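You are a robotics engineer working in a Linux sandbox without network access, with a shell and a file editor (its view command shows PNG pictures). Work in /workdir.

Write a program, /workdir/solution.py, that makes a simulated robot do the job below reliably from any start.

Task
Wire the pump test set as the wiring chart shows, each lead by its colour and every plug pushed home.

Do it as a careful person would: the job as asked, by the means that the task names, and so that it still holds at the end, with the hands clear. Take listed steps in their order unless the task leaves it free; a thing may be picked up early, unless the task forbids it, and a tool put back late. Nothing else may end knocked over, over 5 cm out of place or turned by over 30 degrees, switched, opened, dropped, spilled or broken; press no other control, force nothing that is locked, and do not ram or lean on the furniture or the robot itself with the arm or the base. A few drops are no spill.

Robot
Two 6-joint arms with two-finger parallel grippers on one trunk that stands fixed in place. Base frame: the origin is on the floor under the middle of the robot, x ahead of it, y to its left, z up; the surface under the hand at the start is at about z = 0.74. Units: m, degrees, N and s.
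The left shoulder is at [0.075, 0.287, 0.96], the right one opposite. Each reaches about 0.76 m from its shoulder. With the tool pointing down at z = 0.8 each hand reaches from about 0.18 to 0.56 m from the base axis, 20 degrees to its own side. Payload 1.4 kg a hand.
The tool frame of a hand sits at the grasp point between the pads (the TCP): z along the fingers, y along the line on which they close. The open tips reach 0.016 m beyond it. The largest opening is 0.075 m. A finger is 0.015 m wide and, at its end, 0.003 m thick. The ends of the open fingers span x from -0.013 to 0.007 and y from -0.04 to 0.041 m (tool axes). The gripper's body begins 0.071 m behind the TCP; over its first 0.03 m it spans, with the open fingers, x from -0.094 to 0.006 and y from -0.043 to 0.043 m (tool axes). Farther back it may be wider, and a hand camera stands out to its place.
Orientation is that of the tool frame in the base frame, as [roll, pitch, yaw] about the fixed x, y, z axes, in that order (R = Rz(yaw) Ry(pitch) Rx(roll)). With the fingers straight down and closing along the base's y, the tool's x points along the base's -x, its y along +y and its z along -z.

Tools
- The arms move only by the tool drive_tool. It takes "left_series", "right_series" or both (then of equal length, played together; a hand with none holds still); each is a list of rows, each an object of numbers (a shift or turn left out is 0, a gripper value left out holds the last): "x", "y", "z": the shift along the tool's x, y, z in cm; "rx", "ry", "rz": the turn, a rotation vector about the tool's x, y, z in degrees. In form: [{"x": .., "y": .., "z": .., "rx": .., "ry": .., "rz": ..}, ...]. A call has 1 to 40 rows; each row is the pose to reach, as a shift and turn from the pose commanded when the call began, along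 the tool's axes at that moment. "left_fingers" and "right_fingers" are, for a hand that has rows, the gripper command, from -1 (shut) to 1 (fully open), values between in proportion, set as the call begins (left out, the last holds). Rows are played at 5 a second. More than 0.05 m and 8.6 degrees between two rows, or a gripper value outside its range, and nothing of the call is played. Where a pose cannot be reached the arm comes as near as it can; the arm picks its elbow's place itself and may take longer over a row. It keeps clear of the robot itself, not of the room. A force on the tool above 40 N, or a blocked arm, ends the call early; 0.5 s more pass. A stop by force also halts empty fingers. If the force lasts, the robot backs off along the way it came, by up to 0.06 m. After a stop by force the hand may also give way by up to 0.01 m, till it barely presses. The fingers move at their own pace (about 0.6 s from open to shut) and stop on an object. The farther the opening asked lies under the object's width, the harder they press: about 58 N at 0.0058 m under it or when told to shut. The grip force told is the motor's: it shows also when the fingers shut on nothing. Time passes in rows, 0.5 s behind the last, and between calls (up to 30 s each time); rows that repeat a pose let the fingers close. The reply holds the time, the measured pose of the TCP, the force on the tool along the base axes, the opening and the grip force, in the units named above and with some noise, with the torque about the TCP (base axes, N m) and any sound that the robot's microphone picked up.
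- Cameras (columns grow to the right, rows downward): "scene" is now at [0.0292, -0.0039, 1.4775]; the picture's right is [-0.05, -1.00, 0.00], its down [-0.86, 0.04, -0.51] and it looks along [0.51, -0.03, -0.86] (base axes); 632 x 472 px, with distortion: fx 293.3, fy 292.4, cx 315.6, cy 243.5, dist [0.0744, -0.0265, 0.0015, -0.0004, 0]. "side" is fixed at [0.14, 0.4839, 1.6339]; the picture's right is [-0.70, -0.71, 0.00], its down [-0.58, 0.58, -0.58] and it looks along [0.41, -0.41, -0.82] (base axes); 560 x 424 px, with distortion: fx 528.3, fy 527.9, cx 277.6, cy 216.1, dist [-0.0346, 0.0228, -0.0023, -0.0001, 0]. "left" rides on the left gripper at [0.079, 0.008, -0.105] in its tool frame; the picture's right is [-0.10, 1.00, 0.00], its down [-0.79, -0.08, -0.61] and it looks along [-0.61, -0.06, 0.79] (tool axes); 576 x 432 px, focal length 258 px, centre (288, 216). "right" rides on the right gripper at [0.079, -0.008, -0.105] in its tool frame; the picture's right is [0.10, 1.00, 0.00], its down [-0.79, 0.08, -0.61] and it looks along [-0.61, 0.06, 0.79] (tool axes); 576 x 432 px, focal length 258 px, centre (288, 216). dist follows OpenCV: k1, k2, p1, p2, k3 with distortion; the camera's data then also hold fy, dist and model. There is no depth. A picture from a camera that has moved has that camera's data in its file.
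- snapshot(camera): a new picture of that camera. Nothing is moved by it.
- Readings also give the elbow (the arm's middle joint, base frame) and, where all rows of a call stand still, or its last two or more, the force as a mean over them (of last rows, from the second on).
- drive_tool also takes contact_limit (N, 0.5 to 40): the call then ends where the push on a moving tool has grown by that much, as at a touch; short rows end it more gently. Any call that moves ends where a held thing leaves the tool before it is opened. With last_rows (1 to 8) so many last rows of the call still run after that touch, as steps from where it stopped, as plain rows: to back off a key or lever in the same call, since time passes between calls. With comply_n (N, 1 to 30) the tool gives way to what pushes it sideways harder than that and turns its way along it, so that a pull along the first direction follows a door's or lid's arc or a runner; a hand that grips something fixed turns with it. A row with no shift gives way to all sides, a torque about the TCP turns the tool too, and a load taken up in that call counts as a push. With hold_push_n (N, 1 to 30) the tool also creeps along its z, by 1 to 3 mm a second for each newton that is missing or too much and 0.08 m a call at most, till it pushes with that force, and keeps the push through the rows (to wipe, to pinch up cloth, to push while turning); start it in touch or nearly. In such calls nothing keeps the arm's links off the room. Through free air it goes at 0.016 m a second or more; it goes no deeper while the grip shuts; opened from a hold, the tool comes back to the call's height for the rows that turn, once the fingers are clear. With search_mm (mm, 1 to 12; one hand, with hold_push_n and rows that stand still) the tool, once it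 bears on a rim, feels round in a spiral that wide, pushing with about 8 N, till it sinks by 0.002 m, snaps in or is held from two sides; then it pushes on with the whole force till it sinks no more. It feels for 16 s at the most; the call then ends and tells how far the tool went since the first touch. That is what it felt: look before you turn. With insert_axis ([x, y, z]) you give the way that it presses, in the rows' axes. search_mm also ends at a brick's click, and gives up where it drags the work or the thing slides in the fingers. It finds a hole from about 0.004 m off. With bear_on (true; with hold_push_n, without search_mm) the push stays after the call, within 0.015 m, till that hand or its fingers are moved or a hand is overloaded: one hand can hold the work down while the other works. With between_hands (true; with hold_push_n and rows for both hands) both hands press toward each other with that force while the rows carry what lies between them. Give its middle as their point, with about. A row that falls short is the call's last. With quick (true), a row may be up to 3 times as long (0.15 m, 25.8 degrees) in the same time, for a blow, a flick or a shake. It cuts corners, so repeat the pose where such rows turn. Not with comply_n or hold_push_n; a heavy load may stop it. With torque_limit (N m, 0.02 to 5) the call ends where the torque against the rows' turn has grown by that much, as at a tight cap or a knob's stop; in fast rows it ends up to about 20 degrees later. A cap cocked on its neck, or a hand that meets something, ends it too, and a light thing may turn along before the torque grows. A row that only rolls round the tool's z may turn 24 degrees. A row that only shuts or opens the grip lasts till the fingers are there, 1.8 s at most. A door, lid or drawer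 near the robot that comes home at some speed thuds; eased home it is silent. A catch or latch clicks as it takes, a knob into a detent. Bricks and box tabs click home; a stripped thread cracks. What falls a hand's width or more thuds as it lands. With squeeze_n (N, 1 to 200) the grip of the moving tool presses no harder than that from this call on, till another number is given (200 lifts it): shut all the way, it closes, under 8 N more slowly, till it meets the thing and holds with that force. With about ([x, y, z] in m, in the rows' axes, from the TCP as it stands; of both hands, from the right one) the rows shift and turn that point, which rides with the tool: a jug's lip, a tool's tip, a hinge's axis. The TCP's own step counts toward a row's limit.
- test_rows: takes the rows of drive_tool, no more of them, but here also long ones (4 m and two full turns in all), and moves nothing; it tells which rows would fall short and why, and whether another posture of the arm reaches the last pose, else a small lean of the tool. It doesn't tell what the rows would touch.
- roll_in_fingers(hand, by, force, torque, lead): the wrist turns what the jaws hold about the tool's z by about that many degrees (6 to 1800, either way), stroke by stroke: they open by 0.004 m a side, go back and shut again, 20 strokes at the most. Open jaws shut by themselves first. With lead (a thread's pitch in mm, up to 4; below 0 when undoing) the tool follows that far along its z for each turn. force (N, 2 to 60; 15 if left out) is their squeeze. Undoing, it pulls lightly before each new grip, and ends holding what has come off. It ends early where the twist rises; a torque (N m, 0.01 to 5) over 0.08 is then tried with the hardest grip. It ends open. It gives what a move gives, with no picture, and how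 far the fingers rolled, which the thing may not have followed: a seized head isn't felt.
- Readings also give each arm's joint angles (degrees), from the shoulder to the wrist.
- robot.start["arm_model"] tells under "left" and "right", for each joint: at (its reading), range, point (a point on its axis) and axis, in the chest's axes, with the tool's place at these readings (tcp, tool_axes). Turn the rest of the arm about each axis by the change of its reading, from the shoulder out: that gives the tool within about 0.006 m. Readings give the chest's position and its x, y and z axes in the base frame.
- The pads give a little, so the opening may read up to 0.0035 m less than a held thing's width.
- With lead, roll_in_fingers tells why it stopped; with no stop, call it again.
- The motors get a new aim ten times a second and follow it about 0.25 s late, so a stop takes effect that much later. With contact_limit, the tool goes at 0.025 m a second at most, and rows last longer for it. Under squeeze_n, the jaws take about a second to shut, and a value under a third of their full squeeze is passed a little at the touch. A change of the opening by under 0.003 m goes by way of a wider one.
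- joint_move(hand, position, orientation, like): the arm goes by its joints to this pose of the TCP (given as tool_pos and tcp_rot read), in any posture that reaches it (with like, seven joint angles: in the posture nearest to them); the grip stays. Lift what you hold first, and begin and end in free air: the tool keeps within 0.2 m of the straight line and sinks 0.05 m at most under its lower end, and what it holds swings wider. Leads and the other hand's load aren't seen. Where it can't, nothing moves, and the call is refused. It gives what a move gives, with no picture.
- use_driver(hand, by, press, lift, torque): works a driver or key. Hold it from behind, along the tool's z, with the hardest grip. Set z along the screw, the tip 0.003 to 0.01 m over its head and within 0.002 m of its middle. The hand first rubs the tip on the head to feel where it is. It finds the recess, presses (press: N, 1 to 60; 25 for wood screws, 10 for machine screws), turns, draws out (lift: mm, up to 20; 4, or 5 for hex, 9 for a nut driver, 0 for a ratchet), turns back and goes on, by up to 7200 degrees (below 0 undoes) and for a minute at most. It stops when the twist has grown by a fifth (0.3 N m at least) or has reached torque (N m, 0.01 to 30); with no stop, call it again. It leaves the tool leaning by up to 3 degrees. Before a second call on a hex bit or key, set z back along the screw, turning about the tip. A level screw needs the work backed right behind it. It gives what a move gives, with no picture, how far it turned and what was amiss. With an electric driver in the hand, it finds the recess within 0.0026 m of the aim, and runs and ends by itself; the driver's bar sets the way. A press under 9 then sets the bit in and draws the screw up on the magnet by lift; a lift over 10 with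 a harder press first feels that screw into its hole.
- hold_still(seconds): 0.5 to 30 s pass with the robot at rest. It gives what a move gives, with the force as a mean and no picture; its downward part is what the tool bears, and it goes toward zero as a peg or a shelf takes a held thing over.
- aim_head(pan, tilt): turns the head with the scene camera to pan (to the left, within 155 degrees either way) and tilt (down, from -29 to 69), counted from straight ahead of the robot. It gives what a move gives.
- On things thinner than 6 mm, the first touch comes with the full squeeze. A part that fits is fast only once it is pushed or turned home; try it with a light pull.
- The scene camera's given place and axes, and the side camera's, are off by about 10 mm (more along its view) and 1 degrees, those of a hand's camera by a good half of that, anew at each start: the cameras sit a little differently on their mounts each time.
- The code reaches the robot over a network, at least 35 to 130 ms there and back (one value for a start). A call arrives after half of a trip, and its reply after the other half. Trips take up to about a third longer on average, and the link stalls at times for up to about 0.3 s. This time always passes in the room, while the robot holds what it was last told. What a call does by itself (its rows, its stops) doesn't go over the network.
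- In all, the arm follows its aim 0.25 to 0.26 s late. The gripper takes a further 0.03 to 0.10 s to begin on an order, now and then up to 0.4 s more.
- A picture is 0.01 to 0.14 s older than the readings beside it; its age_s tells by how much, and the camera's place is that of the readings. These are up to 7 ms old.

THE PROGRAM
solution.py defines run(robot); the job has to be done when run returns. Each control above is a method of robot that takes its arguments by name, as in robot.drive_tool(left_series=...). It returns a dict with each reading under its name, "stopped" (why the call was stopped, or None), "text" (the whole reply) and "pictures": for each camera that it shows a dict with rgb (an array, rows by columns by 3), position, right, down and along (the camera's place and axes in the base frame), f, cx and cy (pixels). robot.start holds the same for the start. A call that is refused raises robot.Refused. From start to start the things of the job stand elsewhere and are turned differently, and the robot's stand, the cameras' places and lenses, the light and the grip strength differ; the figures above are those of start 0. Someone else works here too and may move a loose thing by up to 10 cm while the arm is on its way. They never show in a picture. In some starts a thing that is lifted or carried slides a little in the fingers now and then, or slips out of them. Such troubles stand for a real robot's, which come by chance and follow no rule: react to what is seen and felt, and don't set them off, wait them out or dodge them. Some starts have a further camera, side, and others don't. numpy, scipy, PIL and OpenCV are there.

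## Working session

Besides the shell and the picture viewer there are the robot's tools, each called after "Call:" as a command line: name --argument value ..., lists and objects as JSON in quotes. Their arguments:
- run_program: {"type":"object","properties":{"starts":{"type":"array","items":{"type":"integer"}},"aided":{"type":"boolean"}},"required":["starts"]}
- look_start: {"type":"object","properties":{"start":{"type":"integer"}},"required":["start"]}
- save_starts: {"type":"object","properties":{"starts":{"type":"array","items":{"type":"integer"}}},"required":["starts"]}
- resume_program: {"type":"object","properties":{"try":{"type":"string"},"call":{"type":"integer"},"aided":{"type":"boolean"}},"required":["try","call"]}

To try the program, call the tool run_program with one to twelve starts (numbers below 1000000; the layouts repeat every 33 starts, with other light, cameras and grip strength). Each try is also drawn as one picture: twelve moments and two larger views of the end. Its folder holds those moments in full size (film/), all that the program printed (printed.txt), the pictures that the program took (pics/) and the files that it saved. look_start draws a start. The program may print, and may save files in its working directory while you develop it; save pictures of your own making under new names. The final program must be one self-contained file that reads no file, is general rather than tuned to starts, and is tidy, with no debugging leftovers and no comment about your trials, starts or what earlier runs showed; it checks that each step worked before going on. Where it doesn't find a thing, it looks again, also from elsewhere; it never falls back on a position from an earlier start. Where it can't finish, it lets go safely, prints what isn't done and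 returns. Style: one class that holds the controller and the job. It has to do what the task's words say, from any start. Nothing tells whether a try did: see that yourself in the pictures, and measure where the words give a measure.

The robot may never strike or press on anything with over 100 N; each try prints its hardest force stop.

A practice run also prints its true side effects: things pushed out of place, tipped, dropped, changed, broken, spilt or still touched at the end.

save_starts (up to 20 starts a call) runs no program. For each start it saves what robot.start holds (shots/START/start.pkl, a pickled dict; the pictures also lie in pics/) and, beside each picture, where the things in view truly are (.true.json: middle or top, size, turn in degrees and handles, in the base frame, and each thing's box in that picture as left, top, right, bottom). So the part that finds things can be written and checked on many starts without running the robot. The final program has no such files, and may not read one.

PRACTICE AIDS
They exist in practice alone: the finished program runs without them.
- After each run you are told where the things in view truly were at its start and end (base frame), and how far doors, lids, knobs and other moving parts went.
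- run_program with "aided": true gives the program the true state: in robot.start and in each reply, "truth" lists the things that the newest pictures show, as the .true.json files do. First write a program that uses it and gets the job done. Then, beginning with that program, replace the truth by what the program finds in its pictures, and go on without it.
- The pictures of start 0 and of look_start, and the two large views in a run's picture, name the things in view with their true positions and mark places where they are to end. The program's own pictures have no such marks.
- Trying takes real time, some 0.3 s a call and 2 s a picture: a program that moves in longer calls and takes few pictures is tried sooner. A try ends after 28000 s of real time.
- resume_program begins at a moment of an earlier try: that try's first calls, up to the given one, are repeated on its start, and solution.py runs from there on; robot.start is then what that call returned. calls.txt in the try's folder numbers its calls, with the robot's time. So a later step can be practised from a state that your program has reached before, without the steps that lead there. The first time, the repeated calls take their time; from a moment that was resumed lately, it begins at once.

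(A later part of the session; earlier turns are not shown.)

```bash
cd /workdir && cat src/p4_plugs.py
```

```text
    # ------------------------------------------------------------------ plugs

    @staticmethod
    def off_wood(view):
        """How each pixel's chroma differs from that of the bench."""
        if view.wood is None:
            pixels = project(view, BENCH[40::8, 60:-60:8])
            view.wood = np.median(sample(view.chroma, pixels)[sample(view.free, pixels) > 0.9], axis=0)
        return view.chroma - view.wood

    def tint(self, view, colour):
        """How much each pixel has a lead's colour: 0 on the bench, about 1 on the lead."""
        angle, strength = TINTS[colour]
        axes = frame(yaw=angle)[:2, :2].astype(np.float32) / strength
        along, across = np.moveaxis(self.off_wood(view) @ axes, 2, 0)
        too_strong = ramp(cv2.dilate(along, np.ones((5, 5))), 2.1, 2.7)
        stray = np.maximum(np.abs(across) - 0.17 / strength, 0)
        return (np.clip(along - 1.5 * stray, -0.3, 1.3) * (1 - too_strong)).astype(np.float32)

    def cues(self, view, colour):
        """Each pixel's tint, and how a sharp edge runs there as cosine and sine of twice its angle."""
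        if view.grain is None:
            tones = np.log(view.rgb + 5)
            tones = cv2.GaussianBlur(tones, (0, 0), 0.5) - cv2.GaussianBlur(tones, (0, 0), 3)
            dx, dy = (cv2.Scharr(tones, -1, *order) / 32 for order in ((1, 0), (0, 1)))
            tensor = np.stack([dx * dx - dy * dy, 2 * dx * dy, dx * dx + dy * dy], axis=2)
            tensor = cv2.GaussianBlur(tensor.mean(axis=3), (0, 0), 0.6)
            view.grain = tensor[..., :2] / (tensor[..., 2:] + FAINT_EDGE ** 2)
        return np.dstack([self.tint(view, colour), view.grain])

    def plug_edges(self, view, pose):
        """The pieces of a plug's edges in sight, and for each the side (if any) where it ends."""
        eye, hulls, pieces, owners = carry(inv(pose), view.eye[:3, 3]), [], [], []
        for part, (count, *ends) in enumerate(PLUG_PARTS):
            angles = (np.arange(count) + 0.5) * 2 * np.pi / count
            ring = np.c_[np.zeros(count), np.cos(angles), np.sin(angles)]
            front, rear = (ring * radius + [x, 0, 0] for x, radius in ends)
            outward = np.cross(np.roll(front, -1, axis=0) - front, front - rear)
            facing = np.sum(outward * (eye - front), axis=1) > 0
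            lines = [np.stack([front, rear], 1)[facing ^ np.roll(facing, 1) | facing & (part == 0)]]
            for rim, shown in ((front, eye[0] > front[0, 0]), (rear, eye[0] < rear[0, 0])):
                lines.append(np.stack([rim, np.roll(rim, -1, axis=0)], 1)[(facing | shown) & (part < 2)])
            lines = np.vstack(lines)
            lengths = norm(np.diff(project(view, carry(pose, lines)), axis=1), axis=2)[:, 0]
            for (start, end), cuts in zip(lines, 1 + np.minimum(lengths // 3, 12)):
                points = start + np.arange(cuts + 1)[:, None] * (end - start) / cuts
                pieces += zip(points, points[1:])
                owners += [part] * int(cuts)
            pixels = project(view, carry(pose, np.r_[front, rear])).astype(np.float32)
            hulls.append(cv2.convexHull(pixels)[:, 0])
        edges, hidden, covered = np.swapaxes(pieces, 0, 1), False, False
        pixels, normals = self.edge_pixels(view, pose, edges)
        spots = np.array([pixels - 0.2 * normals, pixels + 0.2 * normals])
        for part, hull in enumerate(hulls):
            legs, rays = np.roll(hull, -1, axis=0) - hull, spots[:, :, None] - hull
            inside = np.all(legs[:, 0] * rays[..., 1] > legs[:, 1] * rays[..., 0], axis=2)
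            nearer = np.subtract(owners, part) * (eye[0] - edges[0, :, 0]) > 0
            hidden, covered = hidden | inside.all(axis=0) & nearer, covered | inside
        return edges[:, ~hidden], (1.0 * covered[0] - covered[1])[~hidden]

    def plug_marks(self, view, poses):
        """Where the edges of a plug lie in the picture, at poses that are near the first."""
        edges, sides = self.plug_edges(view, poses[0])
        start, end = (project(view, points @ poses[:, :3, :3].swapaxes(1, 2) + poses[:, None, :3, 3])
                      for points in edges)
        lengths = norm(end - start, axis=2) + 1e-6
        dx, dy = np.moveaxis(end - start, 2, 0) / lengths
        crosswise = edges[0, :, 0] == edges[1, :, 0]
        return Record(pixels=(start + end) / 2, lengths=lengths * (1 + 1.5 * crosswise), rim=sides != 0,
                      outward=np.dstack([dy, -dx]) * sides[:, None],
                      grain=np.dstack([dy * dy - dx * dx, -2 * dx * dy]))

    def likeness(self, view, cues, poses):
        """For each pose, how well sharp edges and how well the tint show a plug there."""
        marks = self.plug_marks(view, poses)
        inner, outer = (np.minimum(sample(cues, marks.pixels + step * marks.outward)[..., 0], 0.8)
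                        for step in (-2, 2))
        values = np.array([np.sum(sample(cues, marks.pixels)[..., 1:] * marks.grain, axis=2),
                           np.clip((inner - outer) / 0.4, -1, 1)])
        lengths = np.array([marks.lengths, marks.lengths * marks.rim])
        seen = lengths * sample(view.free, marks.pixels)
        return np.sum(values * seen, axis=2) / np.maximum(seen.sum(axis=2), 0.8 * lengths.sum(axis=2))

    def sweep_plug(self, view, cues, pose, across):
        """Shift a plug across the line of sight to where it fits best: (score, pose)."""
        marks = self.plug_marks(view, pose[None])
        scale = (middle(pose) - view.eye[:3, 3]) @ view.eye[:3, 2] / view.focal
        pixels, lengths, reach = marks.pixels[0], marks.lengths[0], int(np.clip(across / scale, 1, 80))
        low = np.floor(pixels.min(axis=0)) - 3
        columns, rows = np.minimum(pixels.max(axis=0) - low + 4, 200).astype(int)
        template = np.zeros((rows, columns, 3), np.float32)
        stamps = [(0, np.c_[0 * lengths, marks.grain[0]] / lengths.sum())]
        stamps += [(step, np.outer(marks.rim, [-0.3 * step, 0, 0]) / (lengths @ marks.rim))
                   for step in (-2, 2)]
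        for step, values in stamps:
            u, v = np.minimum(pixels + step * marks.outward[0] - low, 199).round().astype(int).T
            np.add.at(template, (v, u), values * lengths[:, None])
        window = np.dstack(np.meshgrid(*(np.arange(-reach, size + reach) for size in (columns, rows))))
        seen = sample(cues, window + low) * sample(view.free, window + low)[..., None]
        _, score, _, spot = cv2.minMaxLoc(correlate(seen, template))
        return score, frame(view.eye[:3, :2] @ np.subtract(spot, reach) * scale) @ pose

    def refine_plug(self, view, cues, guess, known, cov):
        """Climb from a guess to the likeliest pose of a plug that is known roughly."""
        pivot, dice = frame((-BODY, 0, 0)), np.random.default_rng(0)
        sight = carry(inv(guess @ pivot), view.eye[:3, 3])
        spread = doubt(0.7, 3)
        spread[:3, :3] += np.outer(sight, sight) * 0.04 ** 2
        spread, best = inv(inv(spread) + inv(cov)), untwist(inv(known @ pivot) @ guess @ pivot)
        for _ in range(6):
            steps = np.r_[[best], dice.multivariate_normal(best, spread, 300)]
            poses = np.tile(np.eye(4), (len(steps), 1, 1))
            poses[:, :3, :3], poses[:, :3, 3] = Rotation.from_rotvec(steps[:, 3:]).as_matrix(), steps[:, :3]
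            poses = known @ pivot @ poses @ inv(pivot)
            sharp, tinted = self.likeness(view, cues, poses)
            scores = sharp + tinted / 2 - 0.01 * np.sum(steps @ inv(cov) * steps, axis=1)
            top = np.argsort(-scores)[:20]
            best, away = steps[top[0]], steps[top] - steps[top[0]]
            spread = away.T @ away / len(top) + spread / 20
        return Record(pose=poses[top[0]], sharp=sharp[top[0]], tinted=tinted[top[0]], score=scores[top[0]],
                      clear=(sharp + tinted)[top[0]])

    def match_plug(self, view, cues, known, cov, turns, depths, across):
        """Search for a plug round a pose: turned, nearer or farther, and shifted in the picture."""
        pivot, guesses = frame((-BODY / 2, 0, 0)), []
        sight = (known @ pivot)[:3, 3] - view.eye[:3, 3]
        for turn, depth in product(turns, depths):
            pose = frame(sight * depth) @ known @ pivot @ turn @ inv(pivot)
            score, pose = self.sweep_plug(view, cues, pose, across)
            step = untwist(inv(known @ pivot) @ pose @ pivot)
            guesses.append((score - 0.01 * step @ inv(cov + doubt(2, 2)) @ step, pose))
        guesses.sort(key=lambda guess: -guess[0])
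        return max((self.refine_plug(view, cues, pose, known, cov) for _, pose in guesses[:2]),
                   key=lambda found: found.score)

    @staticmethod
    def bench_pixels(view):
        """Where a view shows each cell of the bench, and which of them it shows well."""
        pixels = project(view, BENCH)
        return pixels, (sample(view.free, pixels) > 0.9) & (norm(BENCH - view.eye[:3, 3], axis=2) < 0.33)

    def thick_spots(self, view, tint):
        """Places on the bench where the colour lies wider than a cable and no wider than a plug."""
        pixels, shown = self.bench_pixels(view)
        shown &= sample(tint, pixels) > 0.4
        places, pixels, spots = BENCH[shown][:30000], pixels[shown][:30000], []
        if not len(places):
            return spots
        scale = view.focal / ((places - view.eye[:3, 3]) @ view.eye[:3, 2])
        circle = np.array(arc(0, 0, 1, 1, 0, 337.5)) * scale[:, None, None]
        inner, outer = (np.minimum(sample(tint, pixels[:, None] + circle * radius), 1)
                        for radius in (0.004, 0.016))
        scores = np.sort(inner)[:, :8].mean(axis=1) - np.sort(outer)[:, 6]
        while scores.max() > 0.25 and len(spots) < 4:
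            spots.append(places[np.argmax(scores)])
            scores[norm(places - spots[-1], axis=1) < 0.024] = 0
        return spots

    @staticmethod
    def tail(view, tint, pose):
        """How well a cable, straight or bent, leaves the rear of a lying plug."""
        bend, run = np.meshgrid(np.linspace(-24, 24, 13), np.linspace(0.006, 0.03, 9), indexing="ij")
        points = np.dstack([-0.043 - run, bend * run * (run + 0.006) / 2, -run / 10])
        return np.minimum(sample(tint, project(view, carry(pose, points))), 0.8).mean(axis=1).max()

    def find_plugs(self, view, colour):
        """The loose plugs of a colour that a view shows."""
        cues, plugs = self.cues(view, colour), []
        for spot in self.thick_spots(view, cues[..., 0]):
            tries = [self.sweep_plug(view, cues, frame(spot, yaw) @ frame((BODY / 2, 0, 0)), 0.012)
                     for yaw in range(0, 360, 12)]
            pose = max(tries, key=lambda item: item[0] + self.tail(view, cues[..., 0], item[1]) / 2)[1]
            known = frame((*pose[:2, 3], spot[2]), heading(pose))
            found = self.refine_plug(view, cues, pose, known, doubt((12, 12, 4), (2, 3, 12)))
            ahead, behind = (self.tail(view, cues[..., 0], found.pose @ end)
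                             for end in (frame((-BODY, 0, 0), 180), np.eye(4)))
            plugs.append(Record(colour=colour, clear=found.clear - max(0, ahead - behind) / 2,
                                pose=frame(found.pose[:3, 3], heading(found.pose))))
        return plugs

    def blank_leads(self, view, colour):
        """Mark the pixels of the other bright leads, which may hang before a plug, as unusable."""
        for other, (_, strength) in TINTS.items():
            if other != colour and strength > 0.5:
                view.free[cv2.dilate(self.tint(view, other), np.ones((3, 3))) > 0.65] = 0

    @staticmethod
    def level(view, pose, plane, limits):
        """Slide a seen plug along the line of sight, which tells little, toward its plane."""
        point = carry(pose, GRIP_POINT)
        sight, height = point - view.eye[:3, 3], carry(inv(plane), point)[2]
        return frame(-sight * np.clip(height, *limits) / (sight @ plane[:3, 2])) @ pose

    def follow_plug(self, hand, plug, across, landed=False):
        """Find a lying plug again from close by; gives how clearly it shows."""
        view, steps = self.look(hand), np.linspace(-1, 1, 5)
        turns = [frame(yaw=yaw) for yaw in np.arange(-700 * across, 700 * across + 2, 4)]
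        cov = doubt((600 * across, 600 * across, 2 + 120 * across), (4, 4, 500 * across))
        self.blank_leads(view, plug.colour)
        found = self.match_plug(view, self.cues(view, plug.colour), plug.pose, cov, turns,
                                steps * 4.5 * across, across)
        self.debug4 = view, found
        if found.clear > FAINT:
            plane = frame((0, 0, self.fingertip_level(view.tool, self.gap(hand)) + PLUG_RADIUS))
            pose = self.level(view, found.pose, plane, (-0.002, 0.0007) if landed else (0, 0))
            plug.pose = frame(middle(pose), heading(pose)) @ frame((BODY / 2, 0, 0))
        return found.clear

    def follow_grip(self, view, colour, grip, plane):
        """See how a held plug sits in the fingers now; it lies in a known plane of the tool."""
        turns = [frame(tilt=tilt) for tilt in range(-16, 17, 4)]
        found = self.match_plug(view, self.cues(view, colour) * np.float32([0, 1, 1]), view.tool @ grip,
                                doubt((3, 0.4, 2), (2, 3.5, 1.2)), turns, (-0.05, 0, 0.05), 0.008)
        self.debug4 = view, found
        pose = found.pose if found.sharp > 0.3 else view.tool @ grip
        return inv(view.tool) @ self.level(view, pose, view.tool @ plane, (-0.0035, 0.0035))
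```

```bash
cd /workdir && cat src/p5_job.py; cat dev/wrap.py
```

```text
    # ------------------------------------------------------------------ surveying

    def socket_pose(self, socket):
        return self.box_pose(socket.box) @ frame((0, socket.y, 0))

    def open_sockets(self, colour):
        return [socket for socket in self.sockets if socket.colour == colour and not socket.done]

    def find_boxes(self):
        """Calibrate both cameras, find the three boxes, and learn which socket is which."""
        spots = (("left", 0.26, "ARRAY"), ("left", 0.03, "CONTROLLER"),
                 ("right", -0.29, "MOTOR"), ("right", -0.06, "CONTROLLER"))
        for again, (x, shift) in enumerate(((0.38, 0), (0.35, 0.06), (0.35, -0.06), (0.38, 0.12),
                                            (0.38, -0.12))):
            for hand, y, expected in spots:
                self.attempt(self.travel, hand, hand_frame((x, y + shift, 0.88), tilt=48))
                view, arm = self.look(hand), self.arms[hand]
                if arm.mount is arm.told_mount and not self.calibrate(view):
                    continue
                self.place(view)
                for name in PANELS if again else [expected]:
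                    if name not in self.boxes:
                        self.find_panel(view, name)
                for box in self.boxes.values():
                    self.learn_panel(view, box)
            if len(self.boxes) == len(PANELS) and all(
                    arm.mount is not arm.told_mount for arm in self.arms.values()):
                break
        else:
            raise Setback("the boxes were not all found")
        for colour, ends in CHART.items():
            for name, label in ends:
                box = self.boxes[name]
                self.sockets.append(Record(colour=colour, box=box, label=label, done=False, out=0,
                                           y=PANELS[name][1][box.labels.index(label)]))

    def face(self):
        """The x of the controller's panel, and the y that parts the two groups of leads."""
        pose = self.box_pose(self.boxes["CONTROLLER"])
        inner = {side: [side * self.socket_pose(socket)[1, 3] for socket in self.sockets
                        if socket.box.name == "CONTROLLER" and self.side(socket.colour) == side]
                 for side in (1, -1)}
        return pose[0, 3], (min(inner[1]) - min(inner[-1])) / 2

    def side(self, colour):
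        """1 for a lead that leaves the controller to the left, -1 for one to the right."""
        ys = {name == "CONTROLLER": self.box_pose(self.boxes[name])[1, 3] for name, _ in CHART[colour]}
        return 1 if ys[False] > ys[True] else -1

    def loose(self, colour):
        """The known loose plugs of a lead, from the middle of the bench outward."""
        return sorted((plug for plug in self.plugs if plug.colour == colour),
                      key=lambda plug: self.side(colour) * plug.pose[1, 3])

    def look_from(self, hand, pose):
        """A view with open fingers from a tool pose, or from as near to it as the hand gets."""
        self.set_gap(hand, FULL_GAP)
        self.attempt(self.travel, hand, self.within_reach(hand, pose))
        return self.look(hand)

    def look_down(self, hand, x, y, yaw=0):
        """Look at the bench from above, and note where it is bare."""
        view = self.look_from(hand, hand_frame((x, y, 0.9), yaw))
        for box in self.boxes.values() if not any(socket.done for socket in self.sockets) else ():
            self.learn_panel(view, box)
        for pose, low, high in self.blocks():
            self.blank(view, carry(pose, corners(np.subtract(low, 0.003), np.add(high, 0.003))))
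        pixels, shown = self.bench_pixels(view)
        foreign = ramp(norm(self.off_wood(view), axis=2), 0.12, 0.2)
        self.clutter[shown] = sample(foreign, pixels)[shown]
        return view

    def survey(self, colours, hints=(), yaw=0, thorough=False):
        """Find the loose plugs of these colours: near the hints first, then all over the bench."""
        (face, divide), side = self.face(), self.side(colours[0])
        rounds = ((0.06, 0.07), (0.18, 0.07), (0.18, 0.45)), ((0.07, 0.48), (0.06, 0.27), (0.18, 0.27))
        spots = [(side, np.clip(x + 0.03, face - 0.18, face - 0.06), y) for x, y in hints]
        spots += [(half, face - back, divide + half * out)
                  for places in rounds for half in (side, -side) for back, out in places]
        for half, x, y in spots:
            wanted = [colour for colour in colours if len(self.open_sockets(colour)) > sum(
                plug.clear > CERTAIN for plug in self.loose(colour))]
            if not wanted and not thorough:
                return
            hand = HANDS[half < 0] if HANDS[half < 0] in self.hands else self.hands[0]
            if SIDE[hand] * (y - divide) > -0.1 or len(self.hands) == 2:
                view = self.look_down(hand, x, y, yaw)
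                for colour in wanted:
                    self.note_plugs(colour, self.find_plugs(view, colour))

    def forget(self, *colours):
        self.plugs = [plug for plug in self.plugs if plug.colour not in colours]

    def note_plugs(self, colour, found):
        """Keep the clearest sightings of a colour, one for each of its loose plugs."""
        def near(plug, others, distance):
            return sum(other.colour == colour and norm(middle(other.pose) - middle(plug.pose)) < distance
                       for other in others)

        kept, divide = [], self.face()[1]
        for plug in found:
            plug.clear -= 0.15 * max(0, near(plug, self.ghosts, 0.025) - 1)
            plug.clear -= 0.5 * ramp(abs(middle(plug.pose)[1] - divide) - LEAD, 0.08, 0.16)
            plug.clear -= sum(norm(middle(plug.pose) - self.socket_pose(socket)[:3, 3]) > LEAD
                              for socket in self.sockets if socket.colour == colour and socket.done)
        for plug in sorted(found + self.loose(colour), key=lambda plug: -plug.clear):
            if plug.clear > LIKELY and not near(plug, kept, 0.06 if plug.clear > CERTAIN else 0.25):
                kept.append(plug)
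        self.forget(colour)
        self.plugs += kept[:len(self.open_sockets(colour))]

    # ------------------------------------------------------------------ planning

    def grasp_pose(self, turn=0, roll=0, tilt=TILT):
        """The tool's pose in a lying plug's frame, with the fingertips on the bench."""
        reach = OVERHANG - 0.009 if tilt == TILT else BODY / 2
        pose = frame((-reach, 0, 0), turn, roll) @ hand_frame((-0.009 * tilt / TILT, 0, 0), tilt=tilt)
        drop = self.fingertip_level(pose, 2 * PLUG_RADIUS) + PLUG_RADIUS
        return frame(carry(frame(yaw=turn), (0, drop * np.tan(np.radians(roll)), -drop))) @ pose

    def insertion_roll(self, hand, socket):
        """The best roll about the pin for pushing a plug home with this hand: (cost, roll)."""
        options, grasp = [], self.grasp_pose()
        for roll in np.array([0, -10, -20, -30, 10]) * SIDE[hand]:
            home = self.socket_pose(socket) @ frame(roll=roll)
            angles, margin = self.inverse(hand, home @ grasp)
            pressed = self.pressing(hand, angles, inv(grasp)[:3, 3], 30 * home[:3, 0])
            margin = min(margin, self.margin(hand, pressed) + 3,
                         self.inverse(hand, raised(home @ grasp, 0.03, 0.05), angles)[1])
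            options.append((abs(roll) / 5 + max(0, 12 - margin) + 100 * (margin < 3), roll))
        return min(options)

    def awkwardness(self, hand, pose):
        """What it costs to come down to a tool pose, by the room and the joints' margin."""
        poses = [raised(pose, height) for height in (0, 0.02, 0.04, 0.06)]
        room = self.clearances(poses, self.hand_points(PICK_GAP)).min()
        margin = min(self.inverse(hand, pose)[1] for pose in poses[::3]) if room > 0.003 else 0
        across = 150 * max(0, -SIDE[hand] * pose[1, 3] - 0.12)
        return max(0, 18 - 1500 * room) + max(0, 10 - margin) + across if margin > 2 else np.inf

    def choose_grasp(self, job):
        """The cheapest hand and grasp for a job; with some, the plug can only be laid elsewhere."""
        options, best = [], None
        lying = frame((*job.plug.pose[:2, 3], TABLE + PLUG_RADIUS), heading(job.plug.pose))
        for hand in self.hands:
            if job.socket:
                onward, roll = self.insertion_roll(hand, job.socket)
            else:
                onward, roll = 60 * (SIDE[hand] != self.side(job.plug.colour)), 0
            for tilt, lean, turn in product((TILT, 10), (0, -8, 8, -15, 15, -22, 22), (0, -15, 15, 180)):
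                direct = bool(job.socket) and tilt == TILT and turn != 180 and abs(lean) < 10 and onward < 100
                kinds = (job.name, hand, direct), (job.name, hand, tilt, turn)
                cost = abs(lean) / 4 + (lean / 10) ** 2 + min(abs(turn), 30) / 4
                cost += 4 * ((tilt == TILT) == (turn == 180)) + sum(self.trouble[kind] for kind in kinds)
                options.append(Record(hand=hand, direct=direct, turn=turn, tilt=tilt, lean=lean, roll=roll,
                                      kinds=kinds, cost=cost + (25 if job.socket and not direct else onward)))
        for option in sorted(options, key=lambda option: option.cost):
            if best and best.cost <= option.cost:
                break
            option.pose = self.grasp_pose(option.turn, option.lean, option.tilt)
            option.cost += self.awkwardness(option.hand, lying @ option.pose)
            if option.cost < (best.cost if best else np.inf):
                best = option
        return best

    def resting_place(self, grasp, wish):
        """A bare place near a wished one where a plug can be laid down and taken up again."""
        (face, divide), options = self.face(), []
        patch = np.mgrid[-0.07:0.03:0.003, -0.024:0.025:0.003, 0:1].reshape(3, -1).T
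        facing = heading(wish) if abs(heading(wish)) < 100 else np.sign(heading(wish)) * 90
        for back, shift, ease in product(np.arange(0.07, 0.215, 0.01), np.arange(-0.15, 0.151, 0.015),
                                         (1, 1.25, 0.75, 0.5, 0)):
            pose = frame((face - back, wish[1, 3] + shift, TABLE + PLUG_RADIUS), facing * ease)
            cells = (carry(pose, patch) - BENCH[0, 0])[None, :, 1::-1] / CELL
            cost = ((face - back - wish[0, 3]) / 0.03) ** 2 + 200 * abs(shift) + 15 * abs(1 - ease)
            cost += 500 * max(0, face - 0.215 - carry(pose, (-0.045, 0, 0))[0])
            cost += 1000 * max(0, abs(pose[1, 3] - divide) - LEAD)
            options.append((cost + 100 * sample(self.clutter, cells).mean(), pose))
        held, best = self.grasp_pose(180 * (grasp.turn == 180), 0, grasp.tilt), (np.inf, None)
        for cost, pose in sorted(options, key=lambda option: option[0]):
            if cost >= best[0]:
                break
            cost += self.awkwardness(grasp.hand, pose @ held) + min(
                self.awkwardness(hand, pose @ self.grasp_pose()) for hand in HANDS)
            if cost < best[0]:
                best = cost, pose
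        if best[1] is None:
            raise Setback("there is no place to lay the plug down")
        return best[1], best[1] @ held

    def jobs(self, colour):
        """What could be done next with a lead; the lowest rank is the most pressing.

        A finished lead loops over the bench, and a plug lifted from under the loop would hook it.
        So each lead is first drawn out to its own side. Then the leads are plugged in one by one,
        those near the boxes first, and the controller's end before the other, unless the other
        lies so far out that it would be dragged through the things there.
        """
        (face, divide), side, plugs = self.face(), self.side(colour), self.loose(colour)
        sockets = sorted(self.open_sockets(colour), key=lambda socket: socket.box.name != "CONTROLLER")
        if not plugs:
            return
        if len(sockets) == 1:
            yield Record(rank=-30, plug=plugs[0], socket=sockets[0], name=(colour, "last"))
            return
        ends = [0, 1] if len(plugs) == 2 else [int(side * plugs[0].pose[1, 0] > 0)]
        x, draws = plugs[0].pose[0, 3], self.draws.count(colour)
        rank = -20 if draws > 1 and self.draws[-1] == colour else 100 * (face - x)
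        first = side * (plugs[-1].pose[1, 3] - divide) > LEAD + 0.08
        for end, plug in zip(ends, plugs):
            yield Record(rank=rank + 25 * (end != first), plug=plug, socket=sockets[end], name=(colour, end))
        lacking = min(end * (LEAD - 0.02) - side * (plug.pose[1, 3] - divide) for end, plug in zip(ends, plugs))
        if ends[-1] and lacking > 0.025 and draws < 4:
            yield Record(rank=-9 - 30 * (face - x), plug=plugs[-1], socket=None, name=(colour, "draw"),
                         wish=frame(((x + plugs[-1].pose[0, 3]) / 2, divide + side * (LEAD - 0.005), 0), side * 90))

    def next_job(self, jobs):
        """The most pressing of these jobs that can be done, with its grasp, or None."""
        best, jobs = None, [job for job in jobs if self.trouble[job.name] < HOPELESS]
        for job in jobs:
            job.rank += self.trouble[job.name]
        for job in sorted(jobs, key=lambda job: job.rank):
            if best and best.rank <= job.rank:
                break
            job.grasp = self.choose_grasp(job)
            job.rank += job.grasp.cost / 5 if job.grasp else np.inf
            if job.rank < (best.rank if best else np.inf):
                best = job
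        return best

    # ------------------------------------------------------------------ handling

    def land(self, hand, level):
        """Lower the fingertips to the bench, expected at that level; tells if they rest on it."""
        def above():
            return self.fingertip_level(self.pose(hand), self.gap(hand)) - level

        for drop in [np.clip(above() - 0.002, 0.0035, 0.05)] + [0.0035] * 10:
            pose = self.pose(hand)
            rows = self.path([pose, raised(pose, -drop)], 0.14)
            self.play(hand, [inv(pose) @ row for row in rows], contact_limit=15)
            if self.reply[hand + "_force"][2] > 4.5 or self.reply["stopped"]:
                return True
            if above() < -0.016:
                self.settle(hand, raised(self.pose(hand), -above()), 0.001)
                return False
        raise Setback(f"the {hand} hand did not get down to the bench")

    def learn_bench(self, hand, plug):
        """Improve the calibration by fingertips that rest on the bench beside a plug."""
        def height(state):
            pose = self.correction(hand, self.angles(hand), state) @ self.read_pose(hand)
            return np.array([self.fingertip_level(pose, self.gap(hand)) - TABLE])

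        seen = inv(self.pose(hand)) @ plug.pose
        self.learn(hand, 0.002 ** 2, height)
        plug.pose = frame((self.pose(hand) @ seen)[:3, 3], heading(self.pose(hand) @ seen))

    def straddle(self, plug, grasp):
< truncated lines 261-408 >
...      break
        else:
            raise Setback(f"the {socket.box.name} panel was not recognised")
        self.move(hand, aim(0.02, up=0.02))
        for side, up in np.array(FEELING) / 1000:
            self.settle(hand, aim(0.01), 0.003, tip())
            panel, grip = watch(panel)
            self.debug6 = 'grip', (grasp @ grip)[0, 3], np.array([height])
            if not -0.009 < (grasp @ grip)[0, 3] < 0.011:
                break
            self.settle(hand, aim(0.006, side, up), 0.0012, tip())
            self.debug6 = 'before', depth(), carry(inv(panel) @ self.pose(hand), tip())[1:] - [socket.y, 0]
            self.push(hand, tip(), panel, [(advance, force, 0, 0) for advance, force in PROBE], 0.6)
            self.debug6 = 'felt', depth(), carry(inv(panel) @ self.pose(hand), tip())[1:] - [socket.y, 0]
            if self.press_home(hand, tip(), panel, heard):
                socket.done, socket.out = True, 0
                return self.leave_socket(hand)
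            if depth() < 0.007:
                # The pin stands on the panel, which tells where along the line of sight it is.
                height += 0.25 * np.clip(depth() - 0.0015, -0.01, 0.004)
            else:
                self.wiggle(hand, tip(), panel, -8, 7)
            if depth() > 0.007:
                # The pin is wedged in its hole; a new grip takes the strain off it.
                socket.done = True
                self.leave_socket(hand)
                self.inspect(socket.box)
                return socket.done and self.reseat(socket)
            back = max(depth(), 0) + 0.012
            self.push(hand, tip(), panel, ((-back / 2, -8, 0, 0), (-back, 0, 0, 0)))
        self.move(hand, aim(0.035, up=0.03))
        raise Setback(f"the {socket.colour} plug did not go into its socket")

    def inspect(self, box):
        """See from above how far each plug stands out of a box; a socket without one is open again."""
        x, y, _ = self.box_pose(box)[:3, 3]
        checks = [Record(socket=socket, seen=False, outs=[])
                  for socket in self.sockets if socket.box is box and socket.done]
        for back, shift in ((0.075, 0), (0.06, 0.05), (0.09, -0.05)):
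            doubtful = [check for check in checks if not check.outs or np.mean(check.outs) > 0.0015]
            if not doubtful:
                break
            view = self.look_from(HANDS[int(y < self.face()[1])],
                                  hand_frame((x - back, y + shift, 0.9), tilt=10))
            panel = self.spot_panel(view, box)
            for check in doubtful:
                home = (panel[0] if panel else self.box_pose(box)) @ frame((0, check.socket.y, 0))
                found = self.match_plug(view, self.cues(view, check.socket.colour), home,
                                        doubt((8, 1, 0.5) if panel else 8, (20, 2, 2)), [np.eye(4)], [0], 0.016)
                self.debug4 = view, found
                self.debug8 = check.socket.colour, bool(panel), ((inv(home) @ found.pose)[:3, 3] * 1000).round(1)
                if found.clear > FAINT + 0.2:
                    check.seen = True
                    check.outs += [-(inv(home) @ found.pose)[0, 3]] if panel else []
        for check in checks:
            check.socket.done, check.socket.out = check.seen, np.mean(check.outs or 0)

    def reseat(self, socket):
        """Grip a plug that stands partly out of its socket, and push it home."""
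        _, roll, hand = min((*self.insertion_roll(hand, socket), hand) for hand in HANDS)
        grasp = self.grasp_pose()
        held = frame((-socket.out, socket.y, 0), roll=roll) @ grasp
        self.set_gap(hand, PICK_GAP)
        self.travel(hand, raised(self.box_pose(socket.box) @ held, 0.07, 0.04))
        panel = self.see_panel(self.look(hand), socket.box)
        if panel is None:
            raise Setback(f"the {socket.box.name} panel was not recognised")
        self.settle(hand, raised(panel @ held, 0.022, 0.008), 0.002)
        panel = self.see_panel(self.look(hand), socket.box, panel)
        self.settle(hand, panel @ held, 0.0015)
        self.set_gap(hand, 0)
        if GRIP_GAPS[0] < self.gap(hand) < GRIP_GAPS[1]:
            self.press_home(hand, carry(inv(grasp), (PIN, 0, 0)), panel, len(self.sounds))
        self.leave_socket(hand)

    # ------------------------------------------------------------------ the job

    def attempt(self, step, *arguments):
        """Carry out a step and give its result, or say why it failed and give False."""
        try:
            return step(*arguments)
        except Setback as setback:
            print(f"Setback: {setback}.")
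            return False

    def carry_out(self, job):
        """Take a plug to its socket or to a better place, and find what is then loose of its lead."""
        plug, grasp, colour, hand = job.plug, job.grasp, job.plug.colour, job.grasp.hand
        others = [other.pose[:2, 3] for other in self.loose(colour) if other is not plug]
        grip = self.attempt(self.pick, plug, grasp)
        self.trouble[job.name] += 3 if grip is None else 9
        if grip is False:
            self.trouble.update(dict(zip(grasp.kinds, (7, 5))))
        elif grip is not None and grasp.direct:
            self.attempt(self.insert, hand, job.socket, grip, grasp.roll)
        done, laid = bool(job.socket) and job.socket.done, False
        for wish in (plug.pose if job.socket else job.wish, plug.pose):
            if laid is False and self.holding(hand) and not done:
                laid = self.attempt(self.lay_down, grasp, wish)
        if laid is not False and not job.socket:
            if colour in self.draws and len(self.hands) == 2 and SIDE[hand] == self.side(colour):
                self.pull_apart(hand)
            self.draws.append(colour)
        self.attempt(self.clear_hand, hand)
        place = self.socket_pose(job.socket) if done else plug.pose if laid is False else laid
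        reach = 0.36 if done else 0.46
        hints = [(x, np.clip(y, place[1, 3] - reach, place[1, 3] + reach)) for x, y in others]
        self.survey([colour], ([] if done else [middle(place)[:2]]) + hints)

    def pull_apart(self, hand):
        """While a hand holds a lead that was dragged before, draw those of the other side off it."""
        colours = [colour for colour in CHART
                   if self.side(colour) != SIDE[hand] and len(self.open_sockets(colour)) == 2]
        if colours:
            self.hands = (HANDS[hand == "left"],)
            self.forget(*colours)
            self.survey(colours)
            self.draw_out(colours)
            self.hands = HANDS

    def draw_out(self, colours):
        """Draw these leads out to their own sides; tells if any was handled."""
        for count in range(2 * len(colours) + 1):
            job = self.next_job([job for colour in colours for job in self.jobs(colour) if not job.socket])
            if not job:
                break
            self.carry_out(job)
        return count > 0

    def plug_in(self):
        """Do one job after another; where none is left but a socket is open, search anew."""
        searches = [-20, 20, 0]
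        for _ in range(30):
            missing = [colour for colour in CHART if self.open_sockets(colour)]
            job = self.next_job([job for colour in missing for job in self.jobs(colour)])
            if job:
                self.carry_out(job)
            elif missing and searches:
                self.forget(*missing)
                self.survey(missing, yaw=searches.pop())
            else:
                break

    def wire(self):
        self.find_boxes()
        self.survey(list(CHART), thorough=True)
        for _ in range(3):
            if self.draw_out(list(CHART)):
                self.forget(*CHART)
                self.survey(list(CHART))
        for allowed in (0.0017, 0.0023, 0.003, None):
            self.plug_in()
            for box in self.boxes.values():
                self.inspect(box)
            faults = [socket for socket in self.sockets if not socket.done or socket.out > (allowed or 0.003)]
            if not faults or not allowed:
                return not faults
            for socket in faults:
                if socket.done:
                    self.attempt(self.reseat, socket)

    def work(self):
        finished, self.hands = self.attempt(self.wire), HANDS
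        for step, hand in product((self.clear_hand, self.park), HANDS):
            self.attempt(step, hand)
        if finished:
            print("All five leads are plugged in as the chart shows.")
        elif not self.sockets:
            print("Not done: no lead is plugged in.")
        for socket in self.sockets:
            if not finished and (not socket.done or socket.out > 0.003):
                label = socket.label.replace("*", "+").replace("_", "-")
                print(f"Not done: the {socket.colour} plug is not home in {socket.box.name} {label}.")


def run(robot):
    Wiring(robot).work()


# ======================= development logging =======================
import pickle, time, os
class Cap(BaseException): pass
np.set_printoptions(precision=4, suppress=True, linewidth=200)
_Base = Wiring
def _p(T): return f"[{T[0,3]*1e3:.1f} {T[1,3]*1e3:.1f} {T[2,3]*1e3:.1f} y{heading(T):.1f} p{np.degrees(np.arcsin(T[2,0])):.1f}]"
class Wiring(_Base):
    def __init__(s, robot):
        s.f = open('log.txt', 'w'); s.n = 0; s.calls = 0; s.stage = ''
        super().__init__(robot)
    def log(s, *a): print(f"{s.calls:3d} t{s.reply['time_s']:.0f}", *a, file=s.f, flush=True)
    def __setattr__(s, k, v):
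        object.__setattr__(s, k, v)
        if k in ('debug4', 'debug7'):
            view, r = v; plug = k == 'debug4'
            s.log('     see' if plug else '     pan', s.n, None if r.pose is None else _p(r.pose), 'in tool', None if r.pose is None else ((inv(view.tool) @ r.pose)[:3, 3] * 1000).round(1), f'{r.sharp:.2f} {r.tinted:.2f}' if plug else f'{r.clear:.2f}')
            if plug:
                m = s.plug_marks(view, r.pose[None]); px = m.pixels[0]; ok = np.sum(sample(view.grain, m.pixels) * m.grain, 2)[0] > .3; vis = sample(view.free, m.pixels)[0] > .5
            else:
                px, n, rr, found, vis, sw = s.debug; ok = found & (np.abs(rr) < .9)
            lo = np.clip(px.min(0) - 25, 0, [560, 420]).astype(int); hi = np.clip(px.max(0) + 25, lo + 8, [576, 432]).astype(int)
            sc = min(2.5, 300 / max(hi - lo)); im = np.clip((view.rgb[..., ::-1] / 255) ** .7 * 270, 0, 255).astype(np.uint8)
            z = cv2.resize(im[lo[1]:hi[1], lo[0]:hi[0]], None, fx=sc, fy=sc, interpolation=cv2.INTER_CUBIC)
            for p, f, vv in zip(px, ok, vis):
                cv2.circle(z, tuple(((p - lo + .5) * sc).astype(int).tolist()), 0, (255, 128, 0) if not vv else (0, 255, 0) if f else (0, 0, 255), -1)
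            cv2.imwrite(f"{'o' if plug else 'p'}{s.n:03d}.png", z)
        if k == 'debug8': s.log('  inspect', *v)
        if k == 'debug5': s.log('     landed', (v[0] * 1000).round(1), 'shift', (v[1] * 1000).round(1), 'tips', round(s.fingertip_level(s.pose(s.hand), s.gap(s.hand)), 4), s.reply[s.hand + '_force'])
        if k == 'debug6': s.log('     depth', v[0], round(v[1] * 1000, 1), (v[2] * 1000).round(1), s.reply[s.hand + '_force'], [(*t[:3], t[4]) for t in s.true(s.stage, True)])
    def true(s, colour, held=False, r=None):
        t = [t for t in (r or s.reply).get('truth') or [] if t['name'] == colour + ' plug']
        if held: t = sorted(t, key=lambda t: norm(t['centre'] - s.pose(s.hand)[:3, 3]))[:1]
        return [(*t['centre'], t['yaw'], t['tilt']) for t in t]
    def play(s, hand, steps, **o):
        if s.calls > 1500: raise Cap
        super().play(hand, steps, **o); s.calls += 1; r = s.reply
        if r['stopped'] or r.get('heard'): s.log('     !!', (r['stopped'] or '')[:70], r.get('heard'), r[hand + '_force'])
        if 'reach' in r['text'] or 'short' in r['text']: s.log('     text', [l[:150] for l in r['text'].split(chr(10)) if 'reach' in l or 'short' in l])
        if hand + '_fingers' in o and r[hand + '_finger_force'] > 5: s.log('     gap', r[hand + '_finger_gap'], r[hand + '_finger_force'])
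    def settle(s, hand, target, tol, point=(0, 0, 0)):
        c = s.calls; super().settle(hand, target, tol, point); e = inv(s.pose(hand)) @ target
        if s.calls - c > 5: s.log('     settle', s.calls - c, round(norm(carry(e, point) - point) * 1000, 1), np.degrees(untwist(e)[3:]).round(1))
    def look(s, hand):
        r = s.robot.snapshot(camera=hand); s.calls += 1; s.n = s.calls; pic = r['pictures'][hand]
        pickle.dump(dict(pic={k: v for k, v in pic.items() if k != 'rgb'}, read={k: v for k, v in s.reply.items() if k not in ('pictures', 'truth', 'arm_model')}, truth=r.get('truth'),
                         state=s.state, mount=s.arms[hand].mount, hand=hand, stage=s.stage), open(f'm{s.n:03d}.pickle', 'wb'))
        return s.make_view(hand, pic, s.gap(hand))
    def survey(s, *a, **k):
        s.stage = 'survey'; c = s.calls; old = list(s.plugs); super().survey(*a, **k)
        if s.calls > c: s.log('survey', s.calls - c, *[f'{p.colour}[{p.pose[0,3]*1e3:.0f} {p.pose[1,3]*1e3:.0f} y{heading(p.pose):.0f}]{p.clear:.2f}' for p in s.plugs if not any(p is o for o in old)])
    def find_boxes(s):
        super().find_boxes(); s.log('boxes', s.state[12:], [b.labels for b in s.boxes.values()])
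    def carry_out(s, job):
        s.robot.snapshot(camera='scene'); s.calls += 1
        g = job.grasp; s.hand = g.hand; s.stage = job.plug.colour
        s.log('JOB', job.name, _p(job.plug.pose), *((job.socket.box.name[:4], job.socket.label) if job.socket else ()), g.hand, 'direct' if g.direct else 'lay', f'turn={g.turn} tilt={g.tilt} lean={g.lean} roll={g.roll} cost={g.cost:.0f}')
        super().carry_out(job)
    def clear_hand(s, hand):
        super().clear_hand(hand); s.log('  done', sum(x.done for x in s.sockets))
    def look_down(s, *a):
        v = super().look_down(*a); return v
    def pull_apart(s, hand):
        s.log('HOLD', hand); super().pull_apart(hand); s.log('RELEASE', hand); s.hand = hand
    def reseat(s, k):
        s.log('RESEAT', k.colour, k.box.name, k.out); s.stage = k.colour; s.hand = min((*s.insertion_roll(h, k), h) for h in HANDS)[2]; super().reseat(k)
    def approach(s, p, g):
        r = super().approach(p, g)
        if not r: s.log('  >> Setback: the', p.colour, 'plug is not as planned')
        return r
    def lay_down(s, g, wish):
        r = super().lay_down(g, wish); s.log('  laid', _p(r), 'wish', _p(wish)); return r
_print = print
def run(robot):
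    w = Wiring(robot)
    def print_(*a, **k):
        if 'file' in k or not str(a[0]).startswith('Setback'): _print(*a, **k)
        if 'file' not in k: w.log('  >>', *a)
    globals()['print'] = print_
    try: w.work()
    except Cap: _print('CAP')
    finally:
        _print('calls', w.calls, 'done', sum(x.done for x in w.sockets), 'cpu', round(time.process_time()))
        robot.snapshot(camera='scene')
```

```bash
cd /workdir && sed -n 258,412p src/p5_job.py
```

```text
        plug.pose = frame((self.pose(hand) @ seen)[:3, 3], heading(self.pose(hand) @ seen))

    def straddle(self, plug, grasp):
        """Set the open fingers down on both sides of a plug, again if they are too far off."""
        def offset():
            centre = frame(GRIP_POINT)
            return (inv(plug.pose @ centre) @ self.pose(hand) @ inv(grasp.pose) @ centre)[:3, 3]

        hand, shift = grasp.hand, np.array([-0.004, 0])
        for slack in (0, 0.001, 0.002, 0.003):
            self.settle(hand, raised(plug.pose @ frame((*shift, 0)) @ grasp.pose, 0.014), 0.0015)
            landed = self.land(hand, plug.pose[2, 3] - PLUG_RADIUS)
            shift = 0.7 * (shift - offset()[:2])
            self.follow_plug(hand, plug, 0.009, landed)
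            error = np.abs(offset())
            self.debug5 = offset(), shift
            if landed and error[2] < 0.001:
                self.learn_bench(hand, plug)
            allowed = (0.0035 + slack, 0.0035, 0.0055) if grasp.direct else (
                0.0065 + slack, 0.0035 + slack, 0.0055 + 3 * slack)
            if np.all(error < allowed):
                return
            self.move(hand, raised(self.pose(hand), 0.018))
        raise Setback(f"the fingers did not come down beside the {plug.colour} plug")

    def approach(self, plug, grasp):
        """Come over a plug and see it from there. Tells if it lies as the grasp was planned for."""
        hand, planned = grasp.hand, frame((*plug.pose[:2, 3], TABLE + PLUG_RADIUS), heading(plug.pose))
        self.set_gap(hand, PICK_GAP)
        self.travel(hand, raised(planned @ grasp.pose, 0.065) @ frame((0.01, 0, -0.008)))
        for height, least in ((0.04, LIKELY), (0.022, FAINT + 0.2)):
            plug.pose = planned
            if self.follow_plug(hand, plug, 0.04) > least:
                break
            self.move(hand, raised(planned @ grasp.pose, height))
        else:
            self.forget(plug.colour)
            self.ghosts.append(Record(colour=plug.colour, pose=planned))
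            return False
        change = inv(planned) @ plug.pose
        if abs(change[1, 3]) > 0.025 or abs(change[0, 3]) > 0.04 or abs(heading(change)) > 12:
            return False
        self.settle(hand, raised(plug.pose @ grasp.pose, 0.022), 0.005)
        self.follow_plug(hand, plug, 0.014)
        return self.clearances([plug.pose @ grasp.pose], self.hand_points(PICK_GAP))[0] > 0

    def pick(self, plug, grasp):
        """Grasp a lying plug and lift it. Gives its pose in the tool frame, or None if it has moved."""
        if not self.approach(plug, grasp):
            return None
        hand = grasp.hand
        self.straddle(plug, grasp)
        self.set_gap(hand, 0)
        if self.gap(hand) > GRIP_GAPS[1]:
            # A cable is caught beside the plug: grip again just above it.
            self.set_gap(hand, PICK_GAP)
            self.settle(hand, raised(self.pose(hand), 0.0055), 0.001)
            self.set_gap(hand, 0)
        self.forget(plug.colour)
        if not GRIP_GAPS[0] < self.gap(hand) < GRIP_GAPS[1]:
            self.set_gap(hand, PICK_GAP)
            raise Setback(f"the fingers did not close on the {plug.colour} plug alone")
        lying = inv(self.pose(hand)) @ plug.pose
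        self.move(hand, raised(self.pose(hand), 0.06))
        pitch = np.degrees(np.arctan2(lying[2, 0], -lying[0, 0]))
        return frame(lying[:3, 3] * [1, 0, 1]) @ inv(hand_frame((0, 0, 0), tilt=pitch))

    def lay_down(self, grasp, wish):
        """Bring a held plug down on a bare place near a wished one; gives where that is."""
        place, pose = self.resting_place(grasp, wish)
        self.travel(grasp.hand, raised(pose, 0.055))
        self.move(grasp.hand, raised(pose, 0.02), pace=0.5)
        self.land(grasp.hand, TABLE + 0.005)
        return place

    def clear_hand(self, hand):
        """Set down what is held, open the fingers and rise clear of the leads."""
        if self.holding(hand) and self.fingertip_level(self.pose(hand), 0) > TABLE + 0.015:
            self.attempt(self.land, hand, TABLE + 0.005)
        self.set_gap(hand, max(self.gap(hand), PICK_GAP))
        pose = self.pose(hand)
        if pose[2, 3] < TABLE + 0.07:
            self.move(hand, raised(pose, TABLE + 0.085 - pose[2, 3]))

    # ------------------------------------------------------------------ plugging in

    def see_panel(self, view, box, panel=None):
        """A panel behind the plugs in it: searched for, or followed from a pose that is known."""
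        for socket in self.sockets:
            if socket.done and socket.box is box:
                pose = self.box_pose(box) if panel is None else panel
                self.blank(view, carry(pose @ frame((0, socket.y, 0)), corners(*PLUG_BLOCK)))
        if panel is None:
            panel = self.learn_panel(view, box)
            self.debug7 = view, Record(pose=panel, clear=self.debug2[1])
            return panel
        seen, _, share = self.fit_panel(view, box, panel, doubt(3, 1), reaches=(6, 4, 3, 2, 1.5, 1.5))
        self.debug7 = view, Record(pose=seen, clear=share)
        return seen if share > 0.5 else panel

    def wiggle(self, hand, tip, panel, force, lean):
        """Push or pull a plug along its pin, leaning to all sides in turn so that it does not jam.

        A pushed plug buckles up or down in the fingers, so the first lean is against that.
        """
        step = 0.004 * np.sign(force)
        lean *= 1 if carry(inv(panel) @ self.pose(hand), tip)[2] < -0.0005 else -1
        stages = [(step, force, *sideways) for sideways in ((0, lean), (5, 0), (0, -lean), (-5, 0))]
        self.push(hand, tip, panel, stages + [(step / 2, 0, 0, 0)])
        self.debug6 = force, carry(inv(panel) @ self.pose(hand), tip)[0], carry(inv(panel) @ self.pose(hand), tip)[2:]

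    def press_home(self, hand, tip, panel, heard):
        """Push a pin that has found its hole on, harder and harder; tells if it snapped home."""
        for force, lean, least in SHOVES:
            if "snap" not in self.sounds[heard:] and carry(inv(panel) @ self.pose(hand), tip)[0] > least:
                self.wiggle(hand, tip, panel, force, lean)
        if "snap" in self.sounds[heard:]:
            self.wiggle(hand, tip, panel, 20, 5)
        return "snap" in self.sounds[heard:]

    def leave_socket(self, hand):
        self.set_gap(hand, PICK_GAP)
        self.move(hand, raised(self.pose(hand), 0.02, 0.008), raised(self.pose(hand), 0.05, 0.03))

    def insert(self, hand, socket, grip, roll):
        """Bring a held plug to its socket and push it in until it snaps home."""
        def aim(standoff, side=0.0, up=0.0):
            return panel @ frame((-PIN - standoff, socket.y + side, up), roll=roll) @ inv(grip)

        def tip():
            return carry(grip, (PIN, 0, 0))

        def depth():
            return carry(inv(panel) @ self.pose(hand), tip())[0]

        def watch(known):
            if not self.holding(hand):
                raise Setback(f"the {socket.colour} plug slipped out of the fingers")
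            view = self.look(hand)
            seen = self.follow_grip(view, socket.colour, grip, inv(grasp) @ frame((0, 0, height)))
            self.blank(view, carry(view.tool @ seen, corners(*PLUG_BLOCK)))
            return self.see_panel(view, socket.box, known), seen

        grasp, heard = self.grasp_pose(), len(self.sounds)
        height = np.clip(carry(grasp @ grip, GRIP_POINT)[2], -0.006, 0.001) - 0.001
        for standoff, side, up in ((0.035, 0, 0.08), (0.06, 0.03, 0.09), (0.06, -0.03, 0.06)):
            panel = self.box_pose(socket.box)
            self.travel(hand, aim(standoff, side, up), tip()[None])
            panel, grip = watch(None)
            if panel is not None:
                break
        else:
            raise Setback(f"the {socket.box.name} panel was not recognised")
        self.move(hand, aim(0.02, up=0.02))
        for side, up in np.array(FEELING) / 1000:
```

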